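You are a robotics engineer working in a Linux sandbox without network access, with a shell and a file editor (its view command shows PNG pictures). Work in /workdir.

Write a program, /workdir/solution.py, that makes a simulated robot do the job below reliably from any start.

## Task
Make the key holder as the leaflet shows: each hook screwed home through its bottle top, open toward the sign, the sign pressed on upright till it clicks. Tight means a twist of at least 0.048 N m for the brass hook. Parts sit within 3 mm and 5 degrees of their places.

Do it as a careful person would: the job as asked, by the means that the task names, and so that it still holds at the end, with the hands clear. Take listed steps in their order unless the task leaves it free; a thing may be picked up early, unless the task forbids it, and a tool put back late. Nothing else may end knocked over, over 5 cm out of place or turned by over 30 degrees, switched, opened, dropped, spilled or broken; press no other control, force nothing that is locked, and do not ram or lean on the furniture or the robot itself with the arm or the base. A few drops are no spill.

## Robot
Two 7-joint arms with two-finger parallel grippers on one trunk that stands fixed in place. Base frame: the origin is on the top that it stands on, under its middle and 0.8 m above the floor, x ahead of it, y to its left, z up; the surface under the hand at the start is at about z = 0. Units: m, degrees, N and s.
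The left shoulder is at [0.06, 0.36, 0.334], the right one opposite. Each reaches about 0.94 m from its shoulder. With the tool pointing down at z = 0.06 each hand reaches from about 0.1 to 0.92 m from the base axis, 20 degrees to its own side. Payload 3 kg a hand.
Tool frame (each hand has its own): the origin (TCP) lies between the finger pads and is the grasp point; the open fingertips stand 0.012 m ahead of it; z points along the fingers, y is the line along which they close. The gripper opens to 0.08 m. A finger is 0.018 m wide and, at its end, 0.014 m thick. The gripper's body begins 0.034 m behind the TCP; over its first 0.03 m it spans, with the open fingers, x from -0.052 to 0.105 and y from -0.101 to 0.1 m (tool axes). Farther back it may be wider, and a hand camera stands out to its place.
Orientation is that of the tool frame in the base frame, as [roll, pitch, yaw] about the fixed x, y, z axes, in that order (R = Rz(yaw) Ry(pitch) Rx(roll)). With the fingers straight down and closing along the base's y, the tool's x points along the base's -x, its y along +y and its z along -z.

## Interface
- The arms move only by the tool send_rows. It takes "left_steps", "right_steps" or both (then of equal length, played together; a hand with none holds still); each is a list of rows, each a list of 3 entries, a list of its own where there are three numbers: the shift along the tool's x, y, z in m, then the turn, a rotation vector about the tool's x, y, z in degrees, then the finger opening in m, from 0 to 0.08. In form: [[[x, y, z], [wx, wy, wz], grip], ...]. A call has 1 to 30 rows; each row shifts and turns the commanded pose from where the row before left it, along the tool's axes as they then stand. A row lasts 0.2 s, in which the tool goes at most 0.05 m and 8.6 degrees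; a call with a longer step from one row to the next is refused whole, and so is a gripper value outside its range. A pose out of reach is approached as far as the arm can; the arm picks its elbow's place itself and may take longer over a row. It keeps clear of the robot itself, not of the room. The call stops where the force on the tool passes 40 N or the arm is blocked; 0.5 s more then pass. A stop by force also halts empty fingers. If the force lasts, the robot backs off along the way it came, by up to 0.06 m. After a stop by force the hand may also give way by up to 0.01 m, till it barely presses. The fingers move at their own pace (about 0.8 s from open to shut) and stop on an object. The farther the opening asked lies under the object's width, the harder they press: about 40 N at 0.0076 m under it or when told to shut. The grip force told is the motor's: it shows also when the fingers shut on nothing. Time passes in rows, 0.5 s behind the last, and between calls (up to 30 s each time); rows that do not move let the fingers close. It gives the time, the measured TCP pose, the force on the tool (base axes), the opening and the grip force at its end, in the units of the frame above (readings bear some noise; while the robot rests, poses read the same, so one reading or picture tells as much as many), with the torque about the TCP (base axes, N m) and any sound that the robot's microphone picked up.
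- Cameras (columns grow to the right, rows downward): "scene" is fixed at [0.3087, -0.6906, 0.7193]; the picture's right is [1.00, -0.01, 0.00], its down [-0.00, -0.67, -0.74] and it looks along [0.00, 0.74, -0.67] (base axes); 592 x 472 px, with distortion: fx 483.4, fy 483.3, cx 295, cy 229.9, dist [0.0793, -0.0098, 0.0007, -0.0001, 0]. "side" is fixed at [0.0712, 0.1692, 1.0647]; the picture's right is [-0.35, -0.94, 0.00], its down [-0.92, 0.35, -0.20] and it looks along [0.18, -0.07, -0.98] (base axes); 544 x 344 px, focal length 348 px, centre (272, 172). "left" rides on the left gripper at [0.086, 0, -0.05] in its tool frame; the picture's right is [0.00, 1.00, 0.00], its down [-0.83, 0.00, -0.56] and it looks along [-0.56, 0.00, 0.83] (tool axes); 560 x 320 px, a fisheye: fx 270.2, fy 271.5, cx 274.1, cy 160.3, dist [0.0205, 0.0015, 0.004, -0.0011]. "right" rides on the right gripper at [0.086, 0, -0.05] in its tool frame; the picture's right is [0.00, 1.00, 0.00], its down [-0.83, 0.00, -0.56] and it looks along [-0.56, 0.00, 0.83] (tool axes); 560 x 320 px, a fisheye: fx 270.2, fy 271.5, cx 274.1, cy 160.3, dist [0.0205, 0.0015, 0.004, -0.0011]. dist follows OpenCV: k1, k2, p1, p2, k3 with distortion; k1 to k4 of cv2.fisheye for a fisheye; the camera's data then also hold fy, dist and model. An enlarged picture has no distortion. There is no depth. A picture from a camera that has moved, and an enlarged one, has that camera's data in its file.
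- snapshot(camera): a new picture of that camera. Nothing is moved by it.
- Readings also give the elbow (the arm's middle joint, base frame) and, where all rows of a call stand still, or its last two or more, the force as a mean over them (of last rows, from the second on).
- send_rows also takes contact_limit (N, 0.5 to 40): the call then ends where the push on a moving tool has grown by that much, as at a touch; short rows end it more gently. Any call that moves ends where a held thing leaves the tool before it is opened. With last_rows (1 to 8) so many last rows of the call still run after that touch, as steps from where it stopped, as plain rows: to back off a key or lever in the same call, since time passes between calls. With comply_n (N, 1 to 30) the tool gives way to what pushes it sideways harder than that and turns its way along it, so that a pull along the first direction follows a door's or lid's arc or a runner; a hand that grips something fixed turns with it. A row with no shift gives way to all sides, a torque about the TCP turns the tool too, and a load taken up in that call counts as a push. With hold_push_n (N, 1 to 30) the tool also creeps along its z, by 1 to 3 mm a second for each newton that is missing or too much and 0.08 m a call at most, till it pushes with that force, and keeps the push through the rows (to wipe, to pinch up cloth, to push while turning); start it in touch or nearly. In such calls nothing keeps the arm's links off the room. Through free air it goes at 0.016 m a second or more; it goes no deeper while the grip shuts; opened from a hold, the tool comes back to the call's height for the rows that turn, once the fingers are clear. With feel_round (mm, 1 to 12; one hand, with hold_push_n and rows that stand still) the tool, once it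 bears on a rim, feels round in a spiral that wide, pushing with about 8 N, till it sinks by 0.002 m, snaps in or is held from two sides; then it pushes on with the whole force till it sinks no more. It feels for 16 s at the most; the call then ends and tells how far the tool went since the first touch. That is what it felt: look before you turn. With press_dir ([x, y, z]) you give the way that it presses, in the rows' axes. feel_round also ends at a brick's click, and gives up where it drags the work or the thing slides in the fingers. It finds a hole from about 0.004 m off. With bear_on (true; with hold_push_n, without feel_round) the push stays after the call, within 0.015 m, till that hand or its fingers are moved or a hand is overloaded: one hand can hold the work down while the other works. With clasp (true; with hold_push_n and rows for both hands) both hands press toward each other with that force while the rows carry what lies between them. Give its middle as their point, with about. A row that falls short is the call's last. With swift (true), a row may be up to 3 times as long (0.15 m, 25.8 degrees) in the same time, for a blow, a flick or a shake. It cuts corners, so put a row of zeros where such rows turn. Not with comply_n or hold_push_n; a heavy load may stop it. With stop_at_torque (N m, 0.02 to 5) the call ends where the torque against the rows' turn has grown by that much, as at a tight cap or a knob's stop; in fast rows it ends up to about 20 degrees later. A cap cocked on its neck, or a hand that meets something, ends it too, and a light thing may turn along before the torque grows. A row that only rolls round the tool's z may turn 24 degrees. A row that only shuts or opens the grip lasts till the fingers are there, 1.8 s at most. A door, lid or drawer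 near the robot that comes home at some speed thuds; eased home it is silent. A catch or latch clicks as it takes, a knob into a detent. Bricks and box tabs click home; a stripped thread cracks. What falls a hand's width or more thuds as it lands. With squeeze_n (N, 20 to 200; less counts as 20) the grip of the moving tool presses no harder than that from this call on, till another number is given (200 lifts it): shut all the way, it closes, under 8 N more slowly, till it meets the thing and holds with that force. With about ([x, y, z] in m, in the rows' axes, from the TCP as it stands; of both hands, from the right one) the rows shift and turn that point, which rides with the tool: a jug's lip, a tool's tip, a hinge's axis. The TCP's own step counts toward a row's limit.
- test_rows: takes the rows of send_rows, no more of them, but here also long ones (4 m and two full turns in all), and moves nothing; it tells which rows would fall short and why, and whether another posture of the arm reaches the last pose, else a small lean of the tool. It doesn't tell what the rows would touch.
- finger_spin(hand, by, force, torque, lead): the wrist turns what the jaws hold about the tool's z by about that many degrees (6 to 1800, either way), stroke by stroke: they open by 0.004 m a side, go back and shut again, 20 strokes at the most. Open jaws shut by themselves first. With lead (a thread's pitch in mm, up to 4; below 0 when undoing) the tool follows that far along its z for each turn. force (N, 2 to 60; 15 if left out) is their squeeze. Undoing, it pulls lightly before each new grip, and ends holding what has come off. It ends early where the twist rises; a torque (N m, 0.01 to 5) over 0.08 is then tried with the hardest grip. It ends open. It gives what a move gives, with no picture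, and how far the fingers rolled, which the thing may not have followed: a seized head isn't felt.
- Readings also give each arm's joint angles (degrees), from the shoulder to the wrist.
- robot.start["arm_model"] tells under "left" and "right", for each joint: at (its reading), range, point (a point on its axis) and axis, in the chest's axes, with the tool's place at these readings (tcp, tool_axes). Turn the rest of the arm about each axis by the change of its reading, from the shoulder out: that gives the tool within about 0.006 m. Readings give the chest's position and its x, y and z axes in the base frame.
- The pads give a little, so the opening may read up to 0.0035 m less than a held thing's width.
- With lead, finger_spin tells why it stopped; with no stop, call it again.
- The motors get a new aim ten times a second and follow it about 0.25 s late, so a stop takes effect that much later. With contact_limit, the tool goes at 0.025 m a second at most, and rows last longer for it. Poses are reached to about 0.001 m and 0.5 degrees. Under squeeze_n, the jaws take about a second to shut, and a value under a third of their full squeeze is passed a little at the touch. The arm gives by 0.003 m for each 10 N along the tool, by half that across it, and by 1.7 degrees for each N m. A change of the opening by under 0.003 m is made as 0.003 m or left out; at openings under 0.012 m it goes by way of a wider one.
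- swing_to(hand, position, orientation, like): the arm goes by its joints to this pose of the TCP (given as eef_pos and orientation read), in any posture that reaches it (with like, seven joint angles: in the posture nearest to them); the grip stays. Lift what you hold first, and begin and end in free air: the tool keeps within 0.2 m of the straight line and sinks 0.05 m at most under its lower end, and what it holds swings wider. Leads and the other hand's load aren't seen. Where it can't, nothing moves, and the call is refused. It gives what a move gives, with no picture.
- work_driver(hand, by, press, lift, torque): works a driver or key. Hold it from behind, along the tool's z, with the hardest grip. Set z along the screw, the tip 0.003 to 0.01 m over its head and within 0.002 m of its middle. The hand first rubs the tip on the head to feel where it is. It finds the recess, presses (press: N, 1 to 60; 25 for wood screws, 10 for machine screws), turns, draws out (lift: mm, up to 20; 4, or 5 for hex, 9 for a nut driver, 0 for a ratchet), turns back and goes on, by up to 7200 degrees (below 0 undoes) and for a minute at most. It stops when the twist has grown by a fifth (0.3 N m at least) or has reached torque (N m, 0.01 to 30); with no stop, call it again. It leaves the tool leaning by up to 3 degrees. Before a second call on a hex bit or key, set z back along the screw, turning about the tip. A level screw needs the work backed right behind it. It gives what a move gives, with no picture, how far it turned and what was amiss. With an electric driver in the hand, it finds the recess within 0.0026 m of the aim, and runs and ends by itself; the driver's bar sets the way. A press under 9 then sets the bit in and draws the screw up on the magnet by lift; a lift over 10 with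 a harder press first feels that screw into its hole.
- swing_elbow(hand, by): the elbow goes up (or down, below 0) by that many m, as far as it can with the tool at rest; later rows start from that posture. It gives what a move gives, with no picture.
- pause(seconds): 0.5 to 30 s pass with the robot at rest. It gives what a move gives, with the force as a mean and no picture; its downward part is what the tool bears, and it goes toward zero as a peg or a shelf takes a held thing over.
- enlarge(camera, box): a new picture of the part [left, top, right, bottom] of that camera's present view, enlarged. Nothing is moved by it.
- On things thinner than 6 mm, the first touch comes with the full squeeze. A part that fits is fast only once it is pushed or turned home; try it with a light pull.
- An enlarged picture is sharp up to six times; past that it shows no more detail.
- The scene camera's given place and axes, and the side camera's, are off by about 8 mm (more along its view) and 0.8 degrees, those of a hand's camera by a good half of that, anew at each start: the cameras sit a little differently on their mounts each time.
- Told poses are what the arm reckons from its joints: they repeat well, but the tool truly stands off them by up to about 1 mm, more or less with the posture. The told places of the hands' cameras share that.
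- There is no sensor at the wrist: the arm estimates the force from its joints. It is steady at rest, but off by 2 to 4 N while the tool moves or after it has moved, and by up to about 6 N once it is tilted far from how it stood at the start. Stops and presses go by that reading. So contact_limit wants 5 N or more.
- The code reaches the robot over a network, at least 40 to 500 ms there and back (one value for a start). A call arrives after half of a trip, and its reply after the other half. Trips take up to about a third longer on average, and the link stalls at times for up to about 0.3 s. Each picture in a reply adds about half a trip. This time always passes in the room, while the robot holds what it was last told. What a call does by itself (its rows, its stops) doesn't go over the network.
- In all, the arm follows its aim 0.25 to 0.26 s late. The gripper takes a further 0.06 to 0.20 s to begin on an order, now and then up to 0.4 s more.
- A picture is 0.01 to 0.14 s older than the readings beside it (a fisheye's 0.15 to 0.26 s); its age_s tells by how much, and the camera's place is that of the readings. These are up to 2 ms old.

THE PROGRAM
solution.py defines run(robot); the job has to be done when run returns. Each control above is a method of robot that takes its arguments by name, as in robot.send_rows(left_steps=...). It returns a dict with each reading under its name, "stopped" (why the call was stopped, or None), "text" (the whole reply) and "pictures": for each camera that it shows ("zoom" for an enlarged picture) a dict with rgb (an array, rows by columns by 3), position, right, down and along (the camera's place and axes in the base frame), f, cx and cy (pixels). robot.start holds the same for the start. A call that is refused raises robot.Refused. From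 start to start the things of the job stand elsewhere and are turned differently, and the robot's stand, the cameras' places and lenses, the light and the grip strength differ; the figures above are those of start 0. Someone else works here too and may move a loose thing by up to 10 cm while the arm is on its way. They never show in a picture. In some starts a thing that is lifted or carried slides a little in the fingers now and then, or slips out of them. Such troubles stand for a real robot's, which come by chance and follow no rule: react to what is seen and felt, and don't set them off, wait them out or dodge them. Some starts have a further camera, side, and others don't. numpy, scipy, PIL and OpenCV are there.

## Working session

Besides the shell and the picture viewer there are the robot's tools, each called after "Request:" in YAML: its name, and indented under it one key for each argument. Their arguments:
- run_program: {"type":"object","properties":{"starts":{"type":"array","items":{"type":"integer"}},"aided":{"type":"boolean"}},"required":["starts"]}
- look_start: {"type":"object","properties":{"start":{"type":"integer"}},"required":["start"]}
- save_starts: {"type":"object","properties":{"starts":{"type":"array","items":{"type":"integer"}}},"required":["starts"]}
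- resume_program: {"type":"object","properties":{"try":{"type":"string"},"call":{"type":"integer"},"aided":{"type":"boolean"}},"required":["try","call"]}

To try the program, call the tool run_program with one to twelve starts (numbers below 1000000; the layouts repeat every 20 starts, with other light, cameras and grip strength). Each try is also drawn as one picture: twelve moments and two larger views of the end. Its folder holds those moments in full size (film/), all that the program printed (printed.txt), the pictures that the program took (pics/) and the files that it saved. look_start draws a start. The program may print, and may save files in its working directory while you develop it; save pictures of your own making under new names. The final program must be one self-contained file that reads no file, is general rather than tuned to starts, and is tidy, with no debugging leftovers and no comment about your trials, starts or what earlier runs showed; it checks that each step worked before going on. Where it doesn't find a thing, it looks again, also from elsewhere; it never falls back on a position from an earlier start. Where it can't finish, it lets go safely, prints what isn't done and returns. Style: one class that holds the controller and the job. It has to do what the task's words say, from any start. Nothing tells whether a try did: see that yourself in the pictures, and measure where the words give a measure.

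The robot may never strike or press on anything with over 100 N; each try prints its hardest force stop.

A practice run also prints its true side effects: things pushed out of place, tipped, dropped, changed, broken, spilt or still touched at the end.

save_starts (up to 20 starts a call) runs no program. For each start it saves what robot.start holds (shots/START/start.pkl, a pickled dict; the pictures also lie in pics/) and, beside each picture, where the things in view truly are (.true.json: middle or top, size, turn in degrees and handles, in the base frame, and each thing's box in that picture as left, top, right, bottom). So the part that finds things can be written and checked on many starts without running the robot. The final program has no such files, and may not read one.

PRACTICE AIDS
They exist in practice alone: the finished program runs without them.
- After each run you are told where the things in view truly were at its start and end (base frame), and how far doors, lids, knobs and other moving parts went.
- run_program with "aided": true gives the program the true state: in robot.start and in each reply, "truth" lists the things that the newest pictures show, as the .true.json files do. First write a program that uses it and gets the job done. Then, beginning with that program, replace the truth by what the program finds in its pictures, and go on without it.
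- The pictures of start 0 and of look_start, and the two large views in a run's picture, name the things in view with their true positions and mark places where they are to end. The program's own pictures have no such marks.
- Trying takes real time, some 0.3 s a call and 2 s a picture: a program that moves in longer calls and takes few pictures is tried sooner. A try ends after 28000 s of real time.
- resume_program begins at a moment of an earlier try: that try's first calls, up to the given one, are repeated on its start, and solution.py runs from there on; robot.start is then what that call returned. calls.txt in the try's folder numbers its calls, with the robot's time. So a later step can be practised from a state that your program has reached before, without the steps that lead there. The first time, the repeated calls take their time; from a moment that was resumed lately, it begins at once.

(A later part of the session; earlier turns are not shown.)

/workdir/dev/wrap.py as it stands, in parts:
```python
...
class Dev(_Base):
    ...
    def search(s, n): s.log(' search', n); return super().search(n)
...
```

Request:
run_program:
  starts: [168,216,211,212,210,208,219,218,214,200,213,217]
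  aided: false

```text
start 168: the program ran to its end; ended at 357 s after 236 calls; force stops 0; side effects: none; picture: runs/062_start168/film.png
truly, at the start (base frame, m): drilled red top middle [0.386, 0.192, 0.015], turned 47.0 degrees; drilled orange top middle [0.379, 0.107, 0.015], turned -7.0 degrees; drilled yellow top middle [0.189, 0.252, 0.015], turned 41.0 degrees; drilled green top middle [0.215, 0.158, 0.015], turned 168.0 degrees; drilled blue top middle [0.326, 0.254, 0.015], turned -11.0 degrees; brass hook middle [0.425, 0.06, 0.061], turned -90.0 degrees; brass hook middle [0.425, -0.015, 0.061], turned -90.0 degrees; brass hook middle [0.425, -0.09, 0.061], turned -90.0 degrees; brass hook middle [0.425, -0.165, 0.061], turned -90.0 degrees; brass hook middle [0.425, -0.24, 0.061], turned -90.0 degrees; white sign middle [0.3, -0.405, 0.016], turned 76.0 degrees; key holder leaflet middle [0.688, 0.014, 0.133], turned -98.0 degrees; wooden hanger middle [0.668, 0.549, 0.006], turned -88.0 degrees; orange spray button middle [0.77, -0.57, 0.19], slid to -0.0 (shut 0.0, open 0.003); cordless screwdriver middle [0.488, -0.607, 0.13], turned -28.0 degrees; direction switch middle [0.483, -0.609, 0.16], slid to 0.0 (shut 0.0, open 0.008)
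truly, at the end (base frame, m): drilled red top middle [0.273, 0.06, 0.029], turned 49.0 degrees; drilled orange top middle [0.274, -0.015, 0.029], turned 10.0 degrees; drilled yellow top middle [0.274, -0.09, 0.029], turned -105.0 degrees; drilled green top middle [0.273, -0.164, 0.029], turned 44.0 degrees; drilled blue top middle [0.273, -0.239, 0.029], turned -56.0 degrees; brass hook middle [0.425, 0.06, 0.061], turned -90.0 degrees; brass hook middle [0.425, -0.015, 0.061], turned -90.0 degrees; brass hook middle [0.425, -0.09, 0.061], turned -90.0 degrees; brass hook middle [0.425, -0.165, 0.061], turned -90.0 degrees; brass hook middle [0.425, -0.24, 0.061], turned -90.0 degrees; white sign middle [0.327, -0.09, 0.034], turned -90.0 degrees; direction switch middle [0.483, -0.609, 0.16], slid to 0.0 (shut 0.0, open 0.008); cordless screwdriver middle [0.488, -0.607, 0.13], turned -28.0 degrees; bit holder middle [0.57, -0.651, 0.189], turned to 0.0 degrees (shut 0.0, open 360.0); battery pack middle [0.487, -0.607, 0.03], turned -28.0 degrees; silver top board middle [0.36, 0.545, 0.024], turned -88.0 degrees
truly, parts that move: orange spray button slides from 0 (shut) to 3 (open) mm: -0 at the start, -0 to -0 on the way, -0 at the end; direction switch slides from 0 (shut) to 8 (open) mm: 0 at the start, 0 to 0 on the way, 0 at the end; screwdriver trigger slides from 0 (shut) to 8 (open) mm: -0 at the start, -0 to -0 on the way, -0 at the end; bit holder turns from 0 (shut) to 360 (open) degrees: 0 at the start, 0 to 0 on the way, 0 at the end
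[178] TROUBLE RuntimeError('a pose was out of reach')
The key holder is made.

start 216: the program ran to its end; ended at 467 s after 240 calls; force stops 0; side effects: none; picture: runs/062_start216/film.png
truly, at the start (base frame, m): drilled red top middle [0.434, 0.368, 0.012], turned -177.0 degrees; drilled orange top middle [0.187, 0.043, 0.015], turned 81.0 degrees; drilled yellow top middle [0.202, 0.1, 0.015], turned 160.0 degrees; drilled green top middle [0.196, 0.365, 0.013], turned -147.0 degrees; drilled blue top middle [0.261, 0.316, 0.015], turned 46.0 degrees; brass hook middle [0.425, 0.16, 0.061], turned -90.0 degrees; brass hook middle [0.425, 0.085, 0.061], turned -90.0 degrees; brass hook middle [0.425, 0.01, 0.061], turned -90.0 degrees; brass hook middle [0.425, -0.065, 0.061], turned -90.0 degrees; brass hook middle [0.425, -0.14, 0.061], turned -90.0 degrees; white sign middle [0.323, -0.292, 0.016], turned -151.0 degrees; key holder leaflet middle [0.688, 0.096, 0.133], turned -75.0 degrees; wooden hanger middle [0.668, 0.649, 0.006], turned -88.0 degrees; orange spray button middle [0.77, -0.47, 0.19], slid to -0.0 (shut 0.0, open 0.003); key holder board middle [0.33, 0.01, 0.017], turned -90.0 degrees; silver top board middle [0.36, 0.645, 0.024], turned -89.0 degrees
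truly, at the end (base frame, m): drilled red top middle [0.273, 0.16, 0.029], turned -103.0 degrees; drilled orange top middle [0.273, 0.085, 0.029], turned 66.0 degrees; drilled yellow top middle [0.272, 0.01, 0.029], turned 146.0 degrees; drilled green top middle [0.272, -0.065, 0.029], turned 115.0 degrees; drilled blue top middle [0.272, -0.14, 0.029], turned 16.0 degrees; brass hook middle [0.425, 0.16, 0.061], turned -90.0 degrees; brass hook middle [0.425, 0.085, 0.061], turned -90.0 degrees; brass hook middle [0.425, 0.01, 0.061], turned -90.0 degrees; brass hook middle [0.425, -0.065, 0.061], turned -90.0 degrees; brass hook middle [0.425, -0.14, 0.061], turned -90.0 degrees; white sign middle [0.326, 0.01, 0.034], turned -90.0 degrees; bit holder middle [0.57, -0.551, 0.189], turned to 0.0 degrees (shut 0.0, open 360.0); direction switch middle [0.483, -0.509, 0.16], slid to 0.0 (shut 0.0, open 0.008); cordless screwdriver middle [0.488, -0.507, 0.13], turned -28.0 degrees; silver top board middle [0.36, 0.645, 0.024], turned -89.0 degrees; battery pack middle [0.487, -0.507, 0.03], turned -28.0 degrees
truly, parts that move: orange spray button slides from 0 (shut) to 3 (open) mm: -0 at the start, -0 to -0 on the way, -0 at the end; screwdriver trigger slides from 0 (shut) to 8 (open) mm: -0 at the start, -0 to -0 on the way, -0 at the end; direction switch slides from 0 (shut) to 8 (open) mm: 0 at the start, 0 to 0 on the way, 0 at the end; bit holder turns from 0 (shut) to 360 (open) degrees: 0 at the start, 0 to 0 on the way, 0 at the end
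The key holder is made.

start 211: the program ran to its end; ended at 483 s after 246 calls; force stops 0; side effects: none; picture: runs/062_start211/film.png
truly, at the start (base frame, m): drilled red top middle [0.308, 0.219, 0.015], turned -88.0 degrees; drilled orange top middle [0.397, 0.212, 0.015], turned -74.0 degrees; drilled yellow top middle [0.284, 0.319, 0.011], turned -94.0 degrees; drilled green top middle [0.462, 0.276, 0.015], turned -148.0 degrees; drilled blue top middle [0.339, 0.27, 0.015], turned -134.0 degrees; brass hook middle [0.425, 0.11, 0.061], turned -90.0 degrees; brass hook middle [0.425, 0.035, 0.061], turned -90.0 degrees; brass hook middle [0.425, -0.04, 0.061], turned -90.0 degrees; brass hook middle [0.425, -0.115, 0.061], turned -90.0 degrees; brass hook middle [0.425, -0.19, 0.061], turned -90.0 degrees; white sign middle [0.209, -0.084, 0.016], turned -89.0 degrees; key holder leaflet middle [0.651, 0.139, 0.133], turned -98.0 degrees; wooden batten middle [0.355, 0.48, 0.01], turned -89.0 degrees; wooden hanger middle [0.668, 0.599, 0.006], turned -88.0 degrees; silver top board middle [0.36, 0.595, 0.024], turned -89.0 degrees; key holder board middle [0.33, -0.04, 0.017], turned -90.0 degrees
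truly, at the end (base frame, m): drilled red top middle [0.274, 0.11, 0.029], turned -88.0 degrees; drilled orange top middle [0.273, 0.035, 0.029], turned -74.0 degrees; drilled yellow top middle [0.274, -0.04, 0.029], turned -169.0 degrees; drilled green top middle [0.274, -0.115, 0.029], turned 153.0 degrees; drilled blue top middle [0.273, -0.191, 0.029], turned -179.0 degrees; brass hook middle [0.425, 0.11, 0.061], turned -90.0 degrees; brass hook middle [0.425, 0.035, 0.061], turned -90.0 degrees; brass hook middle [0.425, -0.04, 0.061], turned -90.0 degrees; brass hook middle [0.425, -0.115, 0.061], turned -90.0 degrees; brass hook middle [0.425, -0.19, 0.061], turned -90.0 degrees; white sign middle [0.327, -0.04, 0.034], turned -90.0 degrees; direction switch middle [0.483, -0.559, 0.16], slid to 0.0 (shut 0.0, open 0.008); bit holder middle [0.57, -0.601, 0.189], turned to 0.0 degrees (shut 0.0, open 360.0); cordless screwdriver middle [0.488, -0.557, 0.13], turned -28.0 degrees; silver top board middle [0.36, 0.595, 0.024], turned -89.0 degrees; battery pack middle [0.487, -0.557, 0.03], turned -28.0 degrees
truly, parts that move: screwdriver trigger slides from 0 (shut) to 8 (open) mm: -0 at the start, -0 to -0 on the way, -0 at the end; orange spray button slides from 0 (shut) to 3 (open) mm: -0 at the start, -0 to -0 on the way, -0 at the end; direction switch slides from 0 (shut) to 8 (open) mm: 0 at the start, 0 to 0 on the way, 0 at the end; bit holder turns from 0 (shut) to 360 (open) degrees: 0 at the start, 0 to 0 on the way, 0 at the end
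The key holder is made.

start 212: the program ran to its end; ended at 519 s after 338 calls; force stops 0; side effects: none; picture: runs/062_start212/film.png
truly, at the start (base frame, m): drilled red top middle [0.178, 0.154, 0.012], turned 173.0 degrees; drilled orange top middle [0.18, 0.317, 0.013], turned 6.0 degrees; drilled yellow top middle [0.424, 0.321, 0.015], turned 55.0 degrees; drilled green top middle [0.398, 0.243, 0.015], turned 60.0 degrees; drilled blue top middle [0.241, 0.33, 0.015], turned 132.0 degrees; brass hook middle [0.425, 0.16, 0.061], turned -90.0 degrees; brass hook middle [0.425, 0.085, 0.061], turned -90.0 degrees; brass hook middle [0.425, 0.01, 0.061], turned -90.0 degrees; brass hook middle [0.425, -0.065, 0.061], turned -90.0 degrees; brass hook middle [0.425, -0.14, 0.061], turned -90.0 degrees; white sign middle [0.3, -0.349, 0.013], turned -179.0 degrees; key holder leaflet middle [0.614, 0.116, 0.133], turned -90.0 degrees; key holder board middle [0.33, 0.01, 0.017], turned -90.0 degrees; teal plaque middle [0.295, 0.01, 0.022], turned -90.0 degrees; cordless screwdriver middle [0.488, -0.507, 0.13], turned -28.0 degrees; screwdriver trigger middle [0.498, -0.512, 0.14], slid to -0.0 (shut 0.0, open 0.008)
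truly, at the end (base frame, m): drilled red top middle [0.274, 0.161, 0.029], turned 144.0 degrees; drilled orange top middle [0.273, 0.086, 0.029], turned 127.0 degrees; drilled yellow top middle [0.274, 0.011, 0.029], turned -5.0 degrees; drilled green top middle [0.274, -0.064, 0.029], turned 16.0 degrees; drilled blue top middle [0.274, -0.139, 0.029], turned -3.0 degrees; brass hook middle [0.425, 0.16, 0.061], turned -90.0 degrees; brass hook middle [0.425, 0.085, 0.061], turned -90.0 degrees; brass hook middle [0.425, 0.01, 0.061], turned -90.0 degrees; brass hook middle [0.425, -0.065, 0.061], turned -90.0 degrees; brass hook middle [0.425, -0.14, 0.061], turned -90.0 degrees; white sign middle [0.328, 0.011, 0.034], turned -90.0 degrees; bit holder middle [0.57, -0.551, 0.189], turned to 0.0 degrees (shut 0.0, open 360.0); direction switch middle [0.483, -0.509, 0.16], slid to 0.0 (shut 0.0, open 0.008); cordless screwdriver middle [0.488, -0.507, 0.13], turned -28.0 degrees; silver top board middle [0.36, 0.645, 0.024], turned -88.0 degrees; battery pack middle [0.487, -0.507, 0.03], turned -28.0 degrees
truly, parts that move: screwdriver trigger slides from 0 (shut) to 8 (open) mm: -0 at the start, -0 to -0 on the way, -0 at the end; direction switch slides from 0 (shut) to 8 (open) mm: 0 at the start, 0 to 0 on the way, 0 at the end; bit holder turns from 0 (shut) to 360 (open) degrees: 0 at the start, 0 to 0 on the way, 0 at the end
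The key holder is made.

start 210: the program ran to its end; ended at 458 s after 258 calls; force stops 0; side effects: none; picture: runs/062_start210/film.png
truly, at the start (base frame, m): drilled red top middle [0.341, 0.252, 0.015], turned -13.0 degrees; drilled orange top middle [0.178, 0.269, 0.012], turned -21.0 degrees; drilled yellow top middle [0.291, 0.347, 0.015], turned 123.0 degrees; drilled green top middle [0.207, 0.326, 0.015], turned 36.0 degrees; drilled blue top middle [0.48, 0.345, 0.013], turned -145.0 degrees; brass hook middle [0.425, 0.16, 0.061], turned -90.0 degrees; brass hook middle [0.425, 0.085, 0.061], turned -90.0 degrees; brass hook middle [0.425, 0.01, 0.061], turned -90.0 degrees; brass hook middle [0.425, -0.065, 0.061], turned -90.0 degrees; brass hook middle [0.425, -0.14, 0.061], turned -90.0 degrees; white sign middle [0.257, -0.33, 0.016], turned 22.0 degrees; key holder board middle [0.33, 0.01, 0.017], turned -90.0 degrees; key holder leaflet middle [0.691, 0.184, 0.133], turned -80.0 degrees; teal plaque middle [0.295, 0.01, 0.022], turned -90.0 degrees; cordless screwdriver middle [0.488, -0.507, 0.13], turned -28.0 degrees; screwdriver trigger middle [0.498, -0.512, 0.14], slid to -0.0 (shut 0.0, open 0.008)
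truly, at the end (base frame, m): drilled red top middle [0.274, 0.159, 0.029], turned -13.0 degrees; drilled orange top middle [0.273, 0.085, 0.029], turned 89.0 degrees; drilled yellow top middle [0.273, 0.01, 0.029], turned 109.0 degrees; drilled green top middle [0.273, -0.066, 0.029], turned 8.0 degrees; drilled blue top middle [0.274, -0.14, 0.029], turned 151.0 degrees; brass hook middle [0.425, 0.16, 0.061], turned -90.0 degrees; brass hook middle [0.425, 0.085, 0.061], turned -90.0 degrees; brass hook middle [0.425, 0.01, 0.061], turned -90.0 degrees; brass hook middle [0.425, -0.065, 0.061], turned -90.0 degrees; brass hook middle [0.425, -0.14, 0.061], turned -90.0 degrees; white sign middle [0.327, 0.01, 0.034], turned -90.0 degrees; bit holder middle [0.57, -0.551, 0.189], turned to 0.0 degrees (shut 0.0, open 360.0); direction switch middle [0.483, -0.509, 0.16], slid to 0.0 (shut 0.0, open 0.008); cordless screwdriver middle [0.488, -0.507, 0.13], turned -28.0 degrees; screwdriver trigger middle [0.498, -0.512, 0.14], slid to -0.0 (shut 0.0, open 0.008); silver top board middle [0.36, 0.645, 0.024], turned -89.0 degrees
truly, parts that move: screwdriver trigger slides from 0 (shut) to 8 (open) mm: -0 at the start, -0 to -0 on the way, -0 at the end; bit holder turns from 0 (shut) to 360 (open) degrees: 0 at the start, 0 to 0 on the way, 0 at the end; direction switch slides from 0 (shut) to 8 (open) mm: 0 at the start, 0 to 0 on the way, 0 at the end
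[123] TROUBLE RuntimeError('a pose was out of reach')
[381] TROUBLE RuntimeError('the sign left the fingers')
The key holder is made.

start 208: the program ran to its end; ended at 399 s after 224 calls; force stops 0; side effects: none; picture: runs/062_start208/film.png
truly, at the start (base frame, m): drilled red top middle [0.386, 0.192, 0.015], turned 47.0 degrees; drilled orange top middle [0.379, 0.107, 0.015], turned -7.0 degrees; drilled yellow top middle [0.189, 0.252, 0.015], turned 41.0 degrees; drilled green top middle [0.215, 0.158, 0.015], turned 168.0 degrees; drilled blue top middle [0.326, 0.254, 0.015], turned -11.0 degrees; brass hook middle [0.425, 0.06, 0.061], turned -90.0 degrees; brass hook middle [0.425, -0.015, 0.061], turned -90.0 degrees; brass hook middle [0.425, -0.09, 0.061], turned -90.0 degrees; brass hook middle [0.425, -0.165, 0.061], turned -90.0 degrees; brass hook middle [0.425, -0.24, 0.061], turned -90.0 degrees; white sign middle [0.3, -0.405, 0.016], turned 76.0 degrees; key holder leaflet middle [0.688, 0.014, 0.133], turned -98.0 degrees; orange spray button middle [0.77, -0.57, 0.19], slid to -0.0 (shut 0.0, open 0.003); key holder board middle [0.33, -0.09, 0.017], turned -90.0 degrees; orange spray paint can middle [0.77, -0.57, 0.09], turned -90.0 degrees
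truly, at the end (base frame, m): drilled red top middle [0.274, 0.061, 0.029], turned 48.0 degrees; drilled orange top middle [0.273, -0.014, 0.029], turned 9.0 degrees; drilled yellow top middle [0.274, -0.09, 0.029], turned -94.0 degrees; drilled green top middle [0.273, -0.165, 0.029], turned 93.0 degrees; drilled blue top middle [0.274, -0.24, 0.029], turned -56.0 degrees; brass hook middle [0.425, 0.06, 0.061], turned -90.0 degrees; brass hook middle [0.425, -0.015, 0.061], turned -90.0 degrees; brass hook middle [0.425, -0.09, 0.061], turned -90.0 degrees; brass hook middle [0.425, -0.165, 0.061], turned -90.0 degrees; brass hook middle [0.425, -0.24, 0.061], turned -90.0 degrees; white sign middle [0.327, -0.09, 0.034], turned -90.0 degrees; cordless screwdriver middle [0.488, -0.607, 0.13], turned -28.0 degrees; bit holder middle [0.57, -0.651, 0.189], turned to 0.0 degrees (shut 0.0, open 360.0); battery pack middle [0.487, -0.607, 0.03], turned -28.0 degrees; silver top board middle [0.36, 0.545, 0.024], turned -88.0 degrees; orange spray button middle [0.77, -0.57, 0.19], slid to -0.0 (shut 0.0, open 0.003)
truly, parts that move: orange spray button slides from 0 (shut) to 3 (open) mm: -0 at the start, -0 to -0 on the way, -0 at the end; direction switch slides from 0 (shut) to 8 (open) mm: 0 at the start, 0 to 0 on the way, 0 at the end; bit holder turns from 0 (shut) to 360 (open) degrees: 0 at the start, 0 to 0 on the way, 0 at the end
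[216] TROUBLE RuntimeError('a pose was out of reach')
The key holder is made.

start 219: the program ran to its end; ended at 403 s after 238 calls; force stops 0; side effects: none; picture: runs/062_start219/film.png
truly, at the start (base frame, m): drilled red top middle [0.41, 0.415, 0.013], turned -41.0 degrees; drilled orange top middle [0.199, 0.183, 0.015], turned 46.0 degrees; drilled yellow top middle [0.201, 0.298, 0.015], turned -39.0 degrees; drilled green top middle [0.26, 0.415, 0.013], turned 8.0 degrees; drilled blue top middle [0.357, 0.418, 0.012], turned 87.0 degrees; brass hook middle [0.425, 0.21, 0.061], turned -90.0 degrees; brass hook middle [0.425, 0.135, 0.061], turned -90.0 degrees; brass hook middle [0.425, 0.06, 0.061], turned -90.0 degrees; brass hook middle [0.425, -0.015, 0.061], turned -90.0 degrees; brass hook middle [0.425, -0.09, 0.061], turned -90.0 degrees; white sign middle [0.253, -0.192, 0.016], turned 149.0 degrees; key holder leaflet middle [0.694, 0.189, 0.133], turned -88.0 degrees; silver top board middle [0.36, 0.695, 0.024], turned -89.0 degrees; wooden hanger middle [0.668, 0.699, 0.006], turned -88.0 degrees; key holder board middle [0.33, 0.06, 0.017], turned -90.0 degrees; teal plaque middle [0.295, 0.06, 0.022], turned -90.0 degrees
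truly, at the end (base frame, m): drilled red top middle [0.273, 0.209, 0.029], turned -122.0 degrees; drilled orange top middle [0.273, 0.135, 0.029], turned 31.0 degrees; drilled yellow top middle [0.273, 0.06, 0.029], turned -68.0 degrees; drilled green top middle [0.272, -0.015, 0.029], turned -63.0 degrees; drilled blue top middle [0.272, -0.09, 0.029], turned -18.0 degrees; brass hook middle [0.425, 0.21, 0.061], turned -90.0 degrees; brass hook middle [0.425, 0.135, 0.061], turned -90.0 degrees; brass hook middle [0.425, 0.06, 0.061], turned -90.0 degrees; brass hook middle [0.425, -0.015, 0.061], turned -90.0 degrees; brass hook middle [0.425, -0.09, 0.061], turned -90.0 degrees; white sign middle [0.327, 0.06, 0.034], turned -90.0 degrees; bit holder middle [0.57, -0.501, 0.189], turned to 0.0 degrees (shut 0.0, open 360.0); direction switch middle [0.483, -0.459, 0.16], slid to 0.0 (shut 0.0, open 0.008); cordless screwdriver middle [0.488, -0.457, 0.13], turned -28.0 degrees; screwdriver trigger middle [0.498, -0.462, 0.14], slid to -0.0 (shut 0.0, open 0.008); sponge middle [0.475, -0.65, 0.016]
truly, parts that move: screwdriver trigger slides from 0 (shut) to 8 (open) mm: -0 at the start, -0 to -0 on the way, -0 at the end; direction switch slides from 0 (shut) to 8 (open) mm: 0 at the start, 0 to 0 on the way, 0 at the end; orange spray button slides from 0 (shut) to 3 (open) mm: -0 at the start, -0 to -0 on the way, -0 at the end; bit holder turns from 0 (shut) to 360 (open) degrees: 0 at the start, 0 to 0 on the way, 0 at the end
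The key holder is made.

start 218: the program ran to its end; ended at 364 s after 231 calls; force stops 0; side effects: none; picture: runs/062_start218/film.png
truly, at the start (base frame, m): drilled red top middle [0.445, 0.391, 0.015], turned -171.0 degrees; drilled orange top middle [0.193, 0.386, 0.015], turned -62.0 degrees; drilled yellow top middle [0.413, 0.315, 0.015], turned -90.0 degrees; drilled green top middle [0.332, 0.356, 0.015], turned 98.0 degrees; drilled blue top middle [0.18, 0.194, 0.013], turned 151.0 degrees; brass hook middle [0.425, 0.21, 0.061], turned -90.0 degrees; brass hook middle [0.425, 0.135, 0.061], turned -90.0 degrees; brass hook middle [0.425, 0.06, 0.061], turned -90.0 degrees; brass hook middle [0.425, -0.015, 0.061], turned -90.0 degrees; brass hook middle [0.425, -0.09, 0.061], turned -90.0 degrees; white sign middle [0.323, -0.186, 0.016], turned 165.0 degrees; key holder leaflet middle [0.71, 0.142, 0.133], turned -71.0 degrees; key holder board middle [0.33, 0.06, 0.017], turned -90.0 degrees; teal plaque middle [0.295, 0.06, 0.022], turned -90.0 degrees; silver top board middle [0.36, 0.695, 0.024], turned -88.0 degrees; wooden hanger middle [0.668, 0.699, 0.006], turned -88.0 degrees
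truly, at the end (base frame, m): drilled red top middle [0.274, 0.211, 0.029], turned 172.0 degrees; drilled orange top middle [0.274, 0.136, 0.029], turned -46.0 degrees; drilled yellow top middle [0.273, 0.061, 0.029], turned -135.0 degrees; drilled green top middle [0.274, -0.014, 0.029], turned 95.0 degrees; drilled blue top middle [0.274, -0.089, 0.029], turned 138.0 degrees; brass hook middle [0.425, 0.21, 0.061], turned -90.0 degrees; brass hook middle [0.425, 0.135, 0.061], turned -90.0 degrees; brass hook middle [0.425, 0.06, 0.061], turned -90.0 degrees; brass hook middle [0.425, -0.015, 0.061], turned -90.0 degrees; brass hook middle [0.425, -0.09, 0.061], turned -90.0 degrees; white sign middle [0.328, 0.061, 0.034], turned -90.0 degrees; bit holder middle [0.57, -0.501, 0.189], turned to 0.0 degrees (shut 0.0, open 360.0); direction switch middle [0.483, -0.459, 0.16], slid to 0.0 (shut 0.0, open 0.008); cordless screwdriver middle [0.488, -0.457, 0.13], turned -28.0 degrees; screwdriver trigger middle [0.498, -0.462, 0.14], slid to -0.0 (shut 0.0, open 0.008); sponge middle [0.475, -0.65, 0.016]
truly, parts that move: bit holder turns from 0 (shut) to 360 (open) degrees: 0 at the start, 0 to 0 on the way, 0 at the end; screwdriver trigger slides from 0 (shut) to 8 (open) mm: -0 at the start, -0 to -0 on the way, -0 at the end; direction switch slides from 0 (shut) to 8 (open) mm: 0 at the start, 0 to 0 on the way, 0 at the end
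[217] TROUBLE RuntimeError('the fingers missed the green top')
The key holder is made.

start 214: the program ran to its end; ended at 295 s after 176 calls; force stops 0; side effects: none; picture: runs/062_start214/film.png
truly, at the start (base frame, m): drilled red top middle [0.314, 0.247, 0.015], turned 92.0 degrees; drilled orange top middle [0.366, 0.261, 0.015], turned 14.0 degrees; drilled yellow top middle [0.219, 0.26, 0.015], turned -45.0 degrees; drilled green top middle [0.191, 0.034, 0.015], turned 48.0 degrees; drilled blue top middle [0.384, 0.367, 0.012], turned 80.0 degrees; brass hook middle [0.425, 0.16, 0.061], turned -90.0 degrees; brass hook middle [0.425, 0.085, 0.061], turned -90.0 degrees; brass hook middle [0.425, 0.01, 0.061], turned -90.0 degrees; brass hook middle [0.425, -0.065, 0.061], turned -90.0 degrees; brass hook middle [0.425, -0.14, 0.061], turned -90.0 degrees; white sign middle [0.398, -0.322, 0.016], turned 69.0 degrees; key holder leaflet middle [0.694, 0.173, 0.133], turned -73.0 degrees; orange spray button middle [0.77, -0.47, 0.19], slid to -0.0 (shut 0.0, open 0.003); orange spray paint can middle [0.77, -0.47, 0.09], turned -90.0 degrees; key holder board middle [0.33, 0.01, 0.017], turned -90.0 degrees; silver top board middle [0.36, 0.645, 0.024], turned -89.0 degrees
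truly, at the end (base frame, m): drilled red top middle [0.272, 0.16, 0.029], turned 93.0 degrees; drilled orange top middle [0.272, 0.084, 0.029], turned 13.0 degrees; drilled yellow top middle [0.273, 0.01, 0.029], turned -60.0 degrees; drilled green top middle [0.272, -0.065, 0.029], turned 33.0 degrees; drilled blue top middle [0.272, -0.14, 0.029], turned -11.0 degrees; brass hook middle [0.425, 0.16, 0.061], turned -90.0 degrees; brass hook middle [0.425, 0.085, 0.061], turned -90.0 degrees; brass hook middle [0.425, 0.01, 0.061], turned -90.0 degrees; brass hook middle [0.425, -0.065, 0.061], turned -90.0 degrees; brass hook middle [0.425, -0.14, 0.061], turned -90.0 degrees; white sign middle [0.327, 0.01, 0.034], turned -90.0 degrees; bit holder middle [0.57, -0.551, 0.189], turned to 0.0 degrees (shut 0.0, open 360.0); direction switch middle [0.483, -0.509, 0.16], slid to 0.0 (shut 0.0, open 0.008); cordless screwdriver middle [0.488, -0.507, 0.13], turned -28.0 degrees; silver top board middle [0.36, 0.645, 0.024], turned -89.0 degrees; battery pack middle [0.487, -0.507, 0.03], turned -28.0 degrees
truly, parts that move: orange spray button slides from 0 (shut) to 3 (open) mm: -0 at the start, -0 to -0 on the way, -0 at the end; bit holder turns from 0 (shut) to 360 (open) degrees: 0 at the start, 0 to 0 on the way, 0 at the end; direction switch slides from 0 (shut) to 8 (open) mm: 0 at the start, 0 to 0 on the way, 0 at the end; screwdriver trigger slides from 0 (shut) to 8 (open) mm: -0 at the start, -0 to -0 on the way, -0 at the end
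The key holder is made.

start 200: the program ran to its end; ended at 294 s after 196 calls; force stops 0; side effects: none; picture: runs/062_start200/film.png
truly, at the start (base frame, m): drilled red top middle [0.417, 0.331, 0.015], turned 70.0 degrees; drilled orange top middle [0.335, 0.367, 0.012], turned -54.0 degrees; drilled yellow top middle [0.199, 0.3, 0.015], turned -75.0 degrees; drilled green top middle [0.202, 0.217, 0.015], turned 52.0 degrees; drilled blue top middle [0.329, 0.286, 0.015], turned 120.0 degrees; brass hook middle [0.425, 0.16, 0.061], turned -90.0 degrees; brass hook middle [0.425, 0.085, 0.061], turned -90.0 degrees; brass hook middle [0.425, 0.01, 0.061], turned -90.0 degrees; brass hook middle [0.425, -0.065, 0.061], turned -90.0 degrees; brass hook middle [0.425, -0.14, 0.061], turned -90.0 degrees; white sign middle [0.27, -0.3, 0.016], turned -152.0 degrees; key holder leaflet middle [0.661, 0.158, 0.133], turned -78.0 degrees; wooden hanger middle [0.668, 0.649, 0.006], turned -88.0 degrees; silver top board middle [0.36, 0.645, 0.024], turned -89.0 degrees; key holder board middle [0.33, 0.01, 0.017], turned -90.0 degrees
truly, at the end (base frame, m): drilled red top middle [0.273, 0.16, 0.029], turned 69.0 degrees; drilled orange top middle [0.273, 0.085, 0.029], turned -147.0 degrees; drilled yellow top middle [0.274, 0.011, 0.029], turned -90.0 degrees; drilled green top middle [0.274, -0.064, 0.029], turned 37.0 degrees; drilled blue top middle [0.274, -0.14, 0.029], turned 90.0 degrees; brass hook middle [0.425, 0.16, 0.061], turned -90.0 degrees; brass hook middle [0.425, 0.085, 0.061], turned -90.0 degrees; brass hook middle [0.425, 0.01, 0.061], turned -90.0 degrees; brass hook middle [0.425, -0.065, 0.061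], turned -90.0 degrees; brass hook middle [0.425, -0.14, 0.061], turned -90.0 degrees; white sign middle [0.328, 0.01, 0.034], turned -90.0 degrees; bit holder middle [0.57, -0.551, 0.189], turned to 0.0 degrees (shut 0.0, open 360.0); direction switch middle [0.483, -0.509, 0.16], slid to 0.0 (shut 0.0, open 0.008); cordless screwdriver middle [0.488, -0.507, 0.13], turned -28.0 degrees; silver top board middle [0.36, 0.645, 0.024], turned -89.0 degrees; battery pack middle [0.487, -0.507, 0.03], turned -28.0 degrees
truly, parts that move: screwdriver trigger slides from 0 (shut) to 8 (open) mm: -0 at the start, -0 to -0 on the way, -0 at the end; direction switch slides from 0 (shut) to 8 (open) mm: 0 at the start, 0 to 0 on the way, 0 at the end; bit holder turns from 0 (shut) to 360 (open) degrees: 0 at the start, 0 to 0 on the way, 0 at the end
The key holder is made.

start 213: the program ran to its end; ended at 322 s after 194 calls; force stops 0; side effects: none; picture: runs/062_start213/film.png
truly, at the start (base frame, m): drilled red top middle [0.357, 0.252, 0.015], turned 108.0 degrees; drilled orange top middle [0.178, 0.084, 0.012], turned -140.0 degrees; drilled yellow top middle [0.403, 0.364, 0.014], turned -172.0 degrees; drilled green top middle [0.413, 0.221, 0.015], turned 169.0 degrees; drilled blue top middle [0.255, 0.318, 0.015], turned 41.0 degrees; brass hook middle [0.425, 0.16, 0.061], turned -90.0 degrees; brass hook middle [0.425, 0.085, 0.061], turned -90.0 degrees; brass hook middle [0.425, 0.01, 0.061], turned -90.0 degrees; brass hook middle [0.425, -0.065, 0.061], turned -90.0 degrees; brass hook middle [0.425, -0.14, 0.061], turned -90.0 degrees; white sign middle [0.383, -0.29, 0.016], turned -90.0 degrees; key holder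 leaflet middle [0.671, 0.141, 0.133], turned -84.0 degrees; wooden hanger middle [0.668, 0.649, 0.006], turned -88.0 degrees; key holder board middle [0.33, 0.01, 0.017], turned -90.0 degrees; silver top board middle [0.36, 0.645, 0.024], turned -89.0 degrees; orange spray button middle [0.77, -0.47, 0.19], slid to -0.0 (shut 0.0, open 0.003)
truly, at the end (base frame, m): drilled red top middle [0.273, 0.16, 0.029], turned 108.0 degrees; drilled orange top middle [0.273, 0.084, 0.029], turned -144.0 degrees; drilled yellow top middle [0.273, 0.009, 0.029], turned 101.0 degrees; drilled green top middle [0.273, -0.065, 0.029], turned 125.0 degrees; drilled blue top middle [0.272, -0.141, 0.029], turned 11.0 degrees; brass hook middle [0.425, 0.16, 0.061], turned -90.0 degrees; brass hook middle [0.425, 0.085, 0.061], turned -90.0 degrees; brass hook middle [0.425, 0.01, 0.061], turned -90.0 degrees; brass hook middle [0.425, -0.065, 0.061], turned -90.0 degrees; brass hook middle [0.425, -0.14, 0.061], turned -90.0 degrees; white sign middle [0.327, 0.01, 0.034], turned -90.0 degrees; bit holder middle [0.57, -0.551, 0.189], turned to 0.0 degrees (shut 0.0, open 360.0); direction switch middle [0.483, -0.509, 0.16], slid to 0.0 (shut 0.0, open 0.008); cordless screwdriver middle [0.488, -0.507, 0.13], turned -28.0 degrees; silver top board middle [0.36, 0.645, 0.024], turned -89.0 degrees; battery pack middle [0.487, -0.507, 0.03], turned -28.0 degrees
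truly, parts that move: orange spray button slides from 0 (shut) to 3 (open) mm: -0 at the start, -0 to -0 on the way, -0 at the end; direction switch slides from 0 (shut) to 8 (open) mm: 0 at the start, 0 to 0 on the way, 0 at the end; bit holder turns from 0 (shut) to 360 (open) degrees: 0 at the start, 0 to 0 on the way, 0 at the end
The key holder is made.

start 217: the program ran to its end; ended at 460 s after 247 calls; force stops 0; side effects: none; picture: runs/062_start217/film.png
truly, at the start (base frame, m): drilled red top middle [0.331, 0.234, 0.015], turned -12.0 degrees; drilled orange top middle [0.266, 0.174, 0.015], turned 178.0 degrees; drilled yellow top middle [0.201, -0.02, 0.015], turned -109.0 degrees; drilled green top middle [0.18, 0.041, 0.013], turned -106.0 degrees; drilled blue top middle [0.188, 0.21, 0.015], turned 165.0 degrees; brass hook middle [0.425, 0.06, 0.061], turned -90.0 degrees; brass hook middle [0.425, -0.015, 0.061], turned -90.0 degrees; brass hook middle [0.425, -0.09, 0.061], turned -90.0 degrees; brass hook middle [0.425, -0.165, 0.061], turned -90.0 degrees; brass hook middle [0.425, -0.24, 0.061], turned -90.0 degrees; white sign middle [0.41, -0.348, 0.016], turned -112.0 degrees; key holder leaflet middle [0.71, -0.001, 0.133], turned -96.0 degrees; key holder board middle [0.33, -0.09, 0.017], turned -90.0 degrees; teal plaque middle [0.295, -0.09, 0.022], turned -90.0 degrees; cordless screwdriver middle [0.488, -0.607, 0.13], turned -28.0 degrees; direction switch middle [0.483, -0.609, 0.16], slid to 0.0 (shut 0.0, open 0.008)
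truly, at the end (base frame, m): drilled red top middle [0.274, 0.06, 0.029], turned -12.0 degrees; drilled orange top middle [0.273, -0.015, 0.029], turned 163.0 degrees; drilled yellow top middle [0.273, -0.089, 0.029], turned -123.0 degrees; drilled green top middle [0.273, -0.164, 0.029], turned -165.0 degrees; drilled blue top middle [0.273, -0.24, 0.029], turned 120.0 degrees; brass hook middle [0.425, 0.06, 0.061], turned -90.0 degrees; brass hook middle [0.425, -0.015, 0.061], turned -90.0 degrees; brass hook middle [0.425, -0.09, 0.061], turned -90.0 degrees; brass hook middle [0.425, -0.165, 0.061], turned -90.0 degrees; brass hook middle [0.425, -0.24, 0.061], turned -90.0 degrees; white sign middle [0.327, -0.09, 0.034], turned -90.0 degrees; cordless screwdriver middle [0.488, -0.607, 0.13], turned -28.0 degrees; bit holder middle [0.57, -0.651, 0.189], turned to 0.0 degrees (shut 0.0, open 360.0); screwdriver trigger middle [0.498, -0.612, 0.14], slid to -0.0 (shut 0.0, open 0.008); battery pack middle [0.487, -0.607, 0.03], turned -28.0 degrees; silver top board middle [0.36, 0.545, 0.024], turned -88.0 degrees
truly, parts that move: direction switch slides from 0 (shut) to 8 (open) mm: 0 at the start, 0 to 0 on the way, 0 at the end; screwdriver trigger slides from 0 (shut) to 8 (open) mm: -0 at the start, -0 to -0 on the way, -0 at the end; bit holder turns from 0 (shut) to 360 (open) degrees: 0 at the start, 0 to 0 on the way, 0 at the end
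[205] TROUBLE RuntimeError('a pose was out of reach')
The key holder is made.
```

```bash
cd /workdir; grep -h "straightened" runs/062_*/log.txt | awk '{print}' | wc -l; grep -h "straightened" runs/062_*/log.txt | grep -v " None " ; grep -h "straightened" runs/062_*/log.txt | python3 -c "
import sys,re,numpy as np
R=[]
for l in sys.stdin:
    a=re.findall(r'\[([-\d., ]+)\]',l); b=np.array(eval('['+a[1]+']')); c=np.array(eval('['+a[2]+']')); R.append((abs(b[2]),abs(c[2]),float(re.search(r'([\d.]+) s ',l)[1])))
R=np.array(R); print(np.sort(R[:,0])[-20:], R[:,1].max(), R[:,2].max())"; grep -c Refused runs/062_*/log.txt; for d in 168 210 208 217; do echo "--- $d"; grep -B9 -A7 "out of reach')" runs/062_start$d/log.txt | cut -c1-260; done
```

```text
85
[ 42.4  47.4  49.6  49.7  52.6  52.9  58.8  58.9  60.6  60.8  60.9  61.1
 119.  119.2 120.3 120.5 122.9 123.6 135.7 143.4] 49.6 6.2
runs/062_start168/log.txt:0
runs/062_start200/log.txt:0
runs/062_start208/log.txt:0
runs/062_start210/log.txt:0
runs/062_start211/log.txt:0
runs/062_start212/log.txt:0
runs/062_start213/log.txt:0
runs/062_start214/log.txt:0
runs/062_start216/log.txt:0
runs/062_start217/log.txt:0
runs/062_start218/log.txt:0
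runs/062_start219/log.txt:0
--- 168
[158]  #22 top yellow  [273.4 -90.3  29.4] tilt 0.6 share 0.96 
[158] == -> True
[158] == seat_top green call 110
[162]  #24 top green  [213.8 158.3  14.5] tilt 0.2 share 0.97 
[170]     r 7 C at [214.2 158.   25.3] off [ 0.5 -0.3 -0.5] F [-1.9, 2.6, 1.6] w 0.0378 Tz 0.18 hd -30.2 
[173]  picked green right tilt 0 lean 0 heading -30 w 0.0287
[177]  #25 top green held [ 271.6 -165.6   64.7] tilt 0.4 share 1.00 slid [-0.5 -0.6 -2. ]
[177]   seat [-0.4  0.1  0.3] share 0.86
[178]     r 4  at [ 272.4 -165.6   72.2] off [-1.1 -0.8 21.4] F [-1.4, 1.1, 0.9] w 0.0286 Tz 0.12 hd -60.1 right hand out of reach, approached as far as the arm can: row 1 (row 1: the arm would meet the robot's body; short by 0.008 m and 0.0 degrees)
[178] TROUBLE RuntimeError('a pose was out of reach')
[178] == -> False
[178] == seat_top green call 125
[181]     r 7 {'contact_limit': 10} at [ 307.4 -129.6  106.9] off [-0.4  0.6 -0.3] F [-0.9, -0.4, -1.6] w 0.0286 Tz -0.05 hd -60.1 
[181]  -- put_away
[181]  put down
[191]     r 10 C at [322.6   9.4  45.2] off [-0.1 -0.   3.8] F [-0.6, 1.5, 2.0] w 0.0286 Tz 0.27 hd -135.3 STOP 10 (right
[200]  straightened right [55.2, -66.6, -61.1, 128.0, -53.9, 96.1, 11.2] -> [15.2, -27.6, -42.3, 132.1, -19.3, 70.5, -16.9] 1.9 s None 0.0386
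--- 210
[86]  #8 top red  [273.5 159.4  28.5] tilt 0.2 share 0.98 
[86] == -> True
[86] == seat_top orange call 49
[94]  #10 top orange  [177.9 269.5  11.5] tilt 29.4 share 0.99 
[103]     r 7 C at [177.7 269.8  23.5] off [-0.1  0.3 -0.5] F [-0.8, 0.5, 1.9] w 0.0398 Tz 0.06 hd -179.8 
[106]  picked orange right tilt 50 lean 79 heading -180 w 0.0288
[106]  put down
[120]     r 10 C at [323.  156.8  50.8] off [-0.2 -0.1  5.3] F [-0.2, -0.8, -2.4] w 0.0286 Tz -0.09 hd -74.2 STOP 10 (right
[123]     r 4  at [315.  183.6  73.7] off [  3.3 -13.7 -12.5] F [0.7, 0.0, -2.7] w 0.0387 Tz -0.28 hd -74.2 right hand out of reach, approached as far as the arm can: row 2 (row 2: the arm would meet the other arm; short by 0.018 m and 0.0 degrees)
[123] TROUBLE RuntimeError('a pose was out of reach')
[123] == -> False
[123] == seat_top orange call 65
[128]     r 7 {'contact_limit': 10} at [351.  148.4 109.6] off [0.6 0.2 0.9] F [-0.8, -0.8, -2.5] w 0.0387 Tz -0.18 hd -74.2 
[135]  #12 top orange  [322.5 158.9  32.1] tilt 0.4 share 0.97 
[145]     r 7 C at [322.9 158.8  42.7] off [ 0.4 -0.1 -0.7] F [0.1, 0.7, -0.3] w 0.0376 Tz 0.13 hd -150.2 
[148]  picked orange right tilt 0 lean 1 heading -150 w 0.0288
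[150]  #13 top orange held [273.5  85.   65.9] tilt 0.9 share 0.98 slid [ 0.6  0.5 -0.2]
--- 208
[181] == -> True
[181] == seat_top green call 107
[191]  straightened right [96.2, 29.6, -135.7, 131.9, 21.3, 71.3, -50.7] -> [13.6, -27.5, -40.7, 132.2, -18.6, 70.4, -17.2] 4.2 s None 0.0382
[198]  #24 top green  [214.3 158.3  13.6] tilt 0.1 share 0.95 
[207]     r 7 C at [214.  158.5  24.8] off [-0.3  0.2 -0.1] F [-2.0, -1.3, -1.0] w 0.0392 Tz 0.06 hd -74.8 
[210]  picked green right tilt 0 lean 0 heading -75 w 0.0287
[214]  #25 top green held [ 273.3 -163.9   65.9] tilt 1.2 share 0.95 slid [-0.5  0.2 -0.1]
[214]   seat [ 0.4 -0.3  0.7] share 0.98
[216]     r 4  at [ 273.6 -164.5   70.8] off [ 0.   0.5 21.5] F [0.9, -0.1, 0.3] w 0.0287 Tz 0.11 hd -104.4 right hand out of reach, approached as far as the arm can: row 1 (row 1: joint 4 at its end (1 is at the shoulder); short by 0.007 m and 0.0 degrees)
[216] TROUBLE RuntimeError('a pose was out of reach')
[216] == -> False
[216] == seat_top green call 124
[220]     r 7 {'contact_limit': 10} at [ 309.4 -129.6  105.9] off [ 0.4 -0.5  0.1] F [1.1, -1.1, -1.8] w 0.0287 Tz -0.05 hd -104.4 
[220]  -- put_away
[220]  put down
[228]     r 10 C at [322.9   9.8  44. ] off [ 0.1 -0.5  4.5] F [-0.7, -1.4, -0.8] w 0.0287 Tz 0.1 hd -134.9 STOP 10 (right
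[238]  straightened right [55.2, -67.9, -60.6, 128.2, -54.2, 96.8, 11.5] -> [13.3, -28.0, -40.8, 132.7, -18.5, 70.1, -17.6] 2.1 s None 0.0388
--- 217
[175]   noticed green [143.4 122.3   6.2] tilt 0.0
[175]  #22 top green  NONE truth None share -1.00 
[179]  #24 top green  [142.6 121.3   7.6] tilt 0.4 share 1.00 
[185]  #26 top green  [142.1 121.2   6.7] tilt 0.1 share 0.97 
[195]     r 7 C at [141.9 121.8  18.1] off [-0.2  0.6  0.1] F [-0.7, 1.2, 0.0] w 0.0382 Tz 0.06 hd 179.9 
[198]  picked green right tilt 0 lean 0 heading 180 w 0.0289
[203]  #27 top green held [ 275.  -162.9   65.6] tilt 0.4 share 0.96 slid [ 0.5  1.6 -0.4]
[203]   seat [0.9 0.2 0.3] share 0.86
[205]     r 4  at [ 274.5 -164.4   69.6] off [ 1.6  0.4 19.2] F [-1.4, 0.7, 1.8] w 0.0289 Tz 0.05 hd 135.1 right hand out of reach, approached as far as the arm can: row 1 (row 1: joint 4 at its end (1 is at the shoulder); short by 0.005 m and 0.0 degrees)
[205] TROUBLE RuntimeError('a pose was out of reach')
[205] == -> False
[205] == seat_top green call 117
[209]     r 7 {'contact_limit': 10} at [ 309.5 -128.8  104.6] off [-0.4  0.2  0. ] F [-0.6, 0.6, -2.0] w 0.0289 Tz 0.04 hd 135.1 
[209]  -- put_away
[209]  put down
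[219]     r 10 C at [323.    9.8  45.3] off [0.6 0.3 4.3] F [-0.5, -1.1, -0.1] w 0.0289 Tz 0.03 hd 165.1 STOP 10 (right
[229]  straightened right [50.7, -59.6, -60.8, 128.7, -48.8, 90.6, 7.6] -> [14.3, -28.0, -41.3, 132.3, -18.9, 70.6, -17.0] 2.1 s None 0.0378
```

```bash
cd /workdir; for d in runs/062_*; do echo $d $(grep "^\[[0-9]*\] == [sm]" $d/log.txt | awk '{print $4}' | uniq -c | tr -s ' \n' ' ') "| slides" $(grep -c "slide free" $d/log.txt) "refused" $(grep -o "refused [0-9]*" $d/log.txt | awk '{s+=$2} END{print s}'); done; grep -B12 -A12 "missed the green" runs/062_start218/log.txt | cut -c1-220
```

```text
runs/062_start168 1 call 1 red 1 orange 1 yellow 2 green 1 blue 2 sign | slides 0 refused 11
runs/062_start200 1 call 1 red 1 orange 2 yellow 1 green 1 blue 1 sign | slides 0 refused
runs/062_start208 1 call 1 red 1 orange 1 yellow 2 green 1 blue 2 sign | slides 0 refused 7
runs/062_start210 1 call 1 red 2 orange 1 yellow 2 green 2 blue 2 sign | slides 0 refused 2
runs/062_start211 1 call 1 red 1 orange 1 yellow 1 green 1 blue 2 sign | slides 3 refused 3
runs/062_start212 1 call 1 red 2 orange 1 yellow 1 green 2 blue 2 sign | slides 0 refused 63
runs/062_start213 1 call 1 red 2 orange 1 yellow 1 green 1 blue 1 sign | slides 0 refused 0
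runs/062_start214 1 call 1 red 1 orange 1 yellow 1 green 1 blue 1 sign | slides 0 refused
runs/062_start216 1 call 2 red 1 orange 1 yellow 2 green 1 blue 1 sign | slides 0 refused 9
runs/062_start217 1 call 1 red 1 orange 1 yellow 2 green 2 blue 2 sign | slides 0 refused
runs/062_start218 1 call 1 red 2 orange 1 yellow 2 green 1 blue 1 sign | slides 0 refused 3
runs/062_start219 1 call 2 red 1 orange 2 yellow 2 green 1 blue 1 sign | slides 0 refused 4
[168]  #18 top yellow  [413.  315.5  16.3] tilt 0.1 share 0.99 
[176]     l 7 C at [413.7 315.3  27.6] off [ 0.7 -0.2  0. ] F [-0.1, 1.0, 0.9] w 0.0381 Tz 0.03 hd 134.9 
[178]  picked yellow left tilt 0 lean 0 heading 135 w 0.0289
[182]  #19 top yellow held [272.8  58.1  65.7] tilt 1.0 share 1.00 slid [ 0.8 -0.7 -0.2]
[182]   seat [ 1.2 -0.7 -0.7] share 0.73
[186]     l 9 C at [274.4  59.4  44.7] off [0.4 0.5 6.7] F [0.0, -0.4, 0.5] w 0.0289 Tz 0.08 hd 89.9 STOP 4 (left
[187]     l 6 C at [274.4  59.5  44.7] off [0.4 0.6 6.7] F [0.1, -0.4, 0.2] w 0.0289 Tz 0.1 hd 89.9 STOP 3 (left
[190]  #22 top yellow  [273.   60.5  30.4] tilt 0.4 share 0.98 
[190] == -> True
[190] == seat_top green call 122
[204]  #24 top green  [331.7 355.6  14. ] tilt 0.2 share 0.96 
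[212]     r 7 C at [331.2 355.   25. ] off [-0.5 -0.6 -0.3] F [-0.4, 0.4, -1.8] w 0.0377 Tz -0.03 hd -74.9 
[217] TROUBLE RuntimeError('the fingers missed the green top')
[217] == -> False
[217] == seat_top green call 135
[220]  #26 top green  NONE truth None share -1.00 
[226]  #28 top green  NONE truth None share -1.00 
[226]  search green
[240]   noticed green [396.1 323.7  14.4] tilt 0.0
[248]  #32 top green  [394.7 332.2  14. ] tilt 0.0 share 1.00 
[256]     r 7 C at [394.9 332.4  24.6] off [ 0.2  0.2 -0.7] F [1.2, -0.4, -0.9] w 0.0381 Tz 0.21 hd -164.8 
[259]  picked green right tilt 0 lean 0 heading -165 w 0.0289
[263]  #33 top green held [273.4 -15.3  66.7] tilt 0.9 share 1.00 slid [ 0.4  0.3 -0.1]
[263]   seat [-0.4  0.4  0.6] share 0.98
[268]     r 9 C at [272.7 -15.3  40. ] off [0.2 0.2 0.5] F [1.2, -0.1, -0.5] w 0.0289 Tz 0.03 hd -164.8 
```

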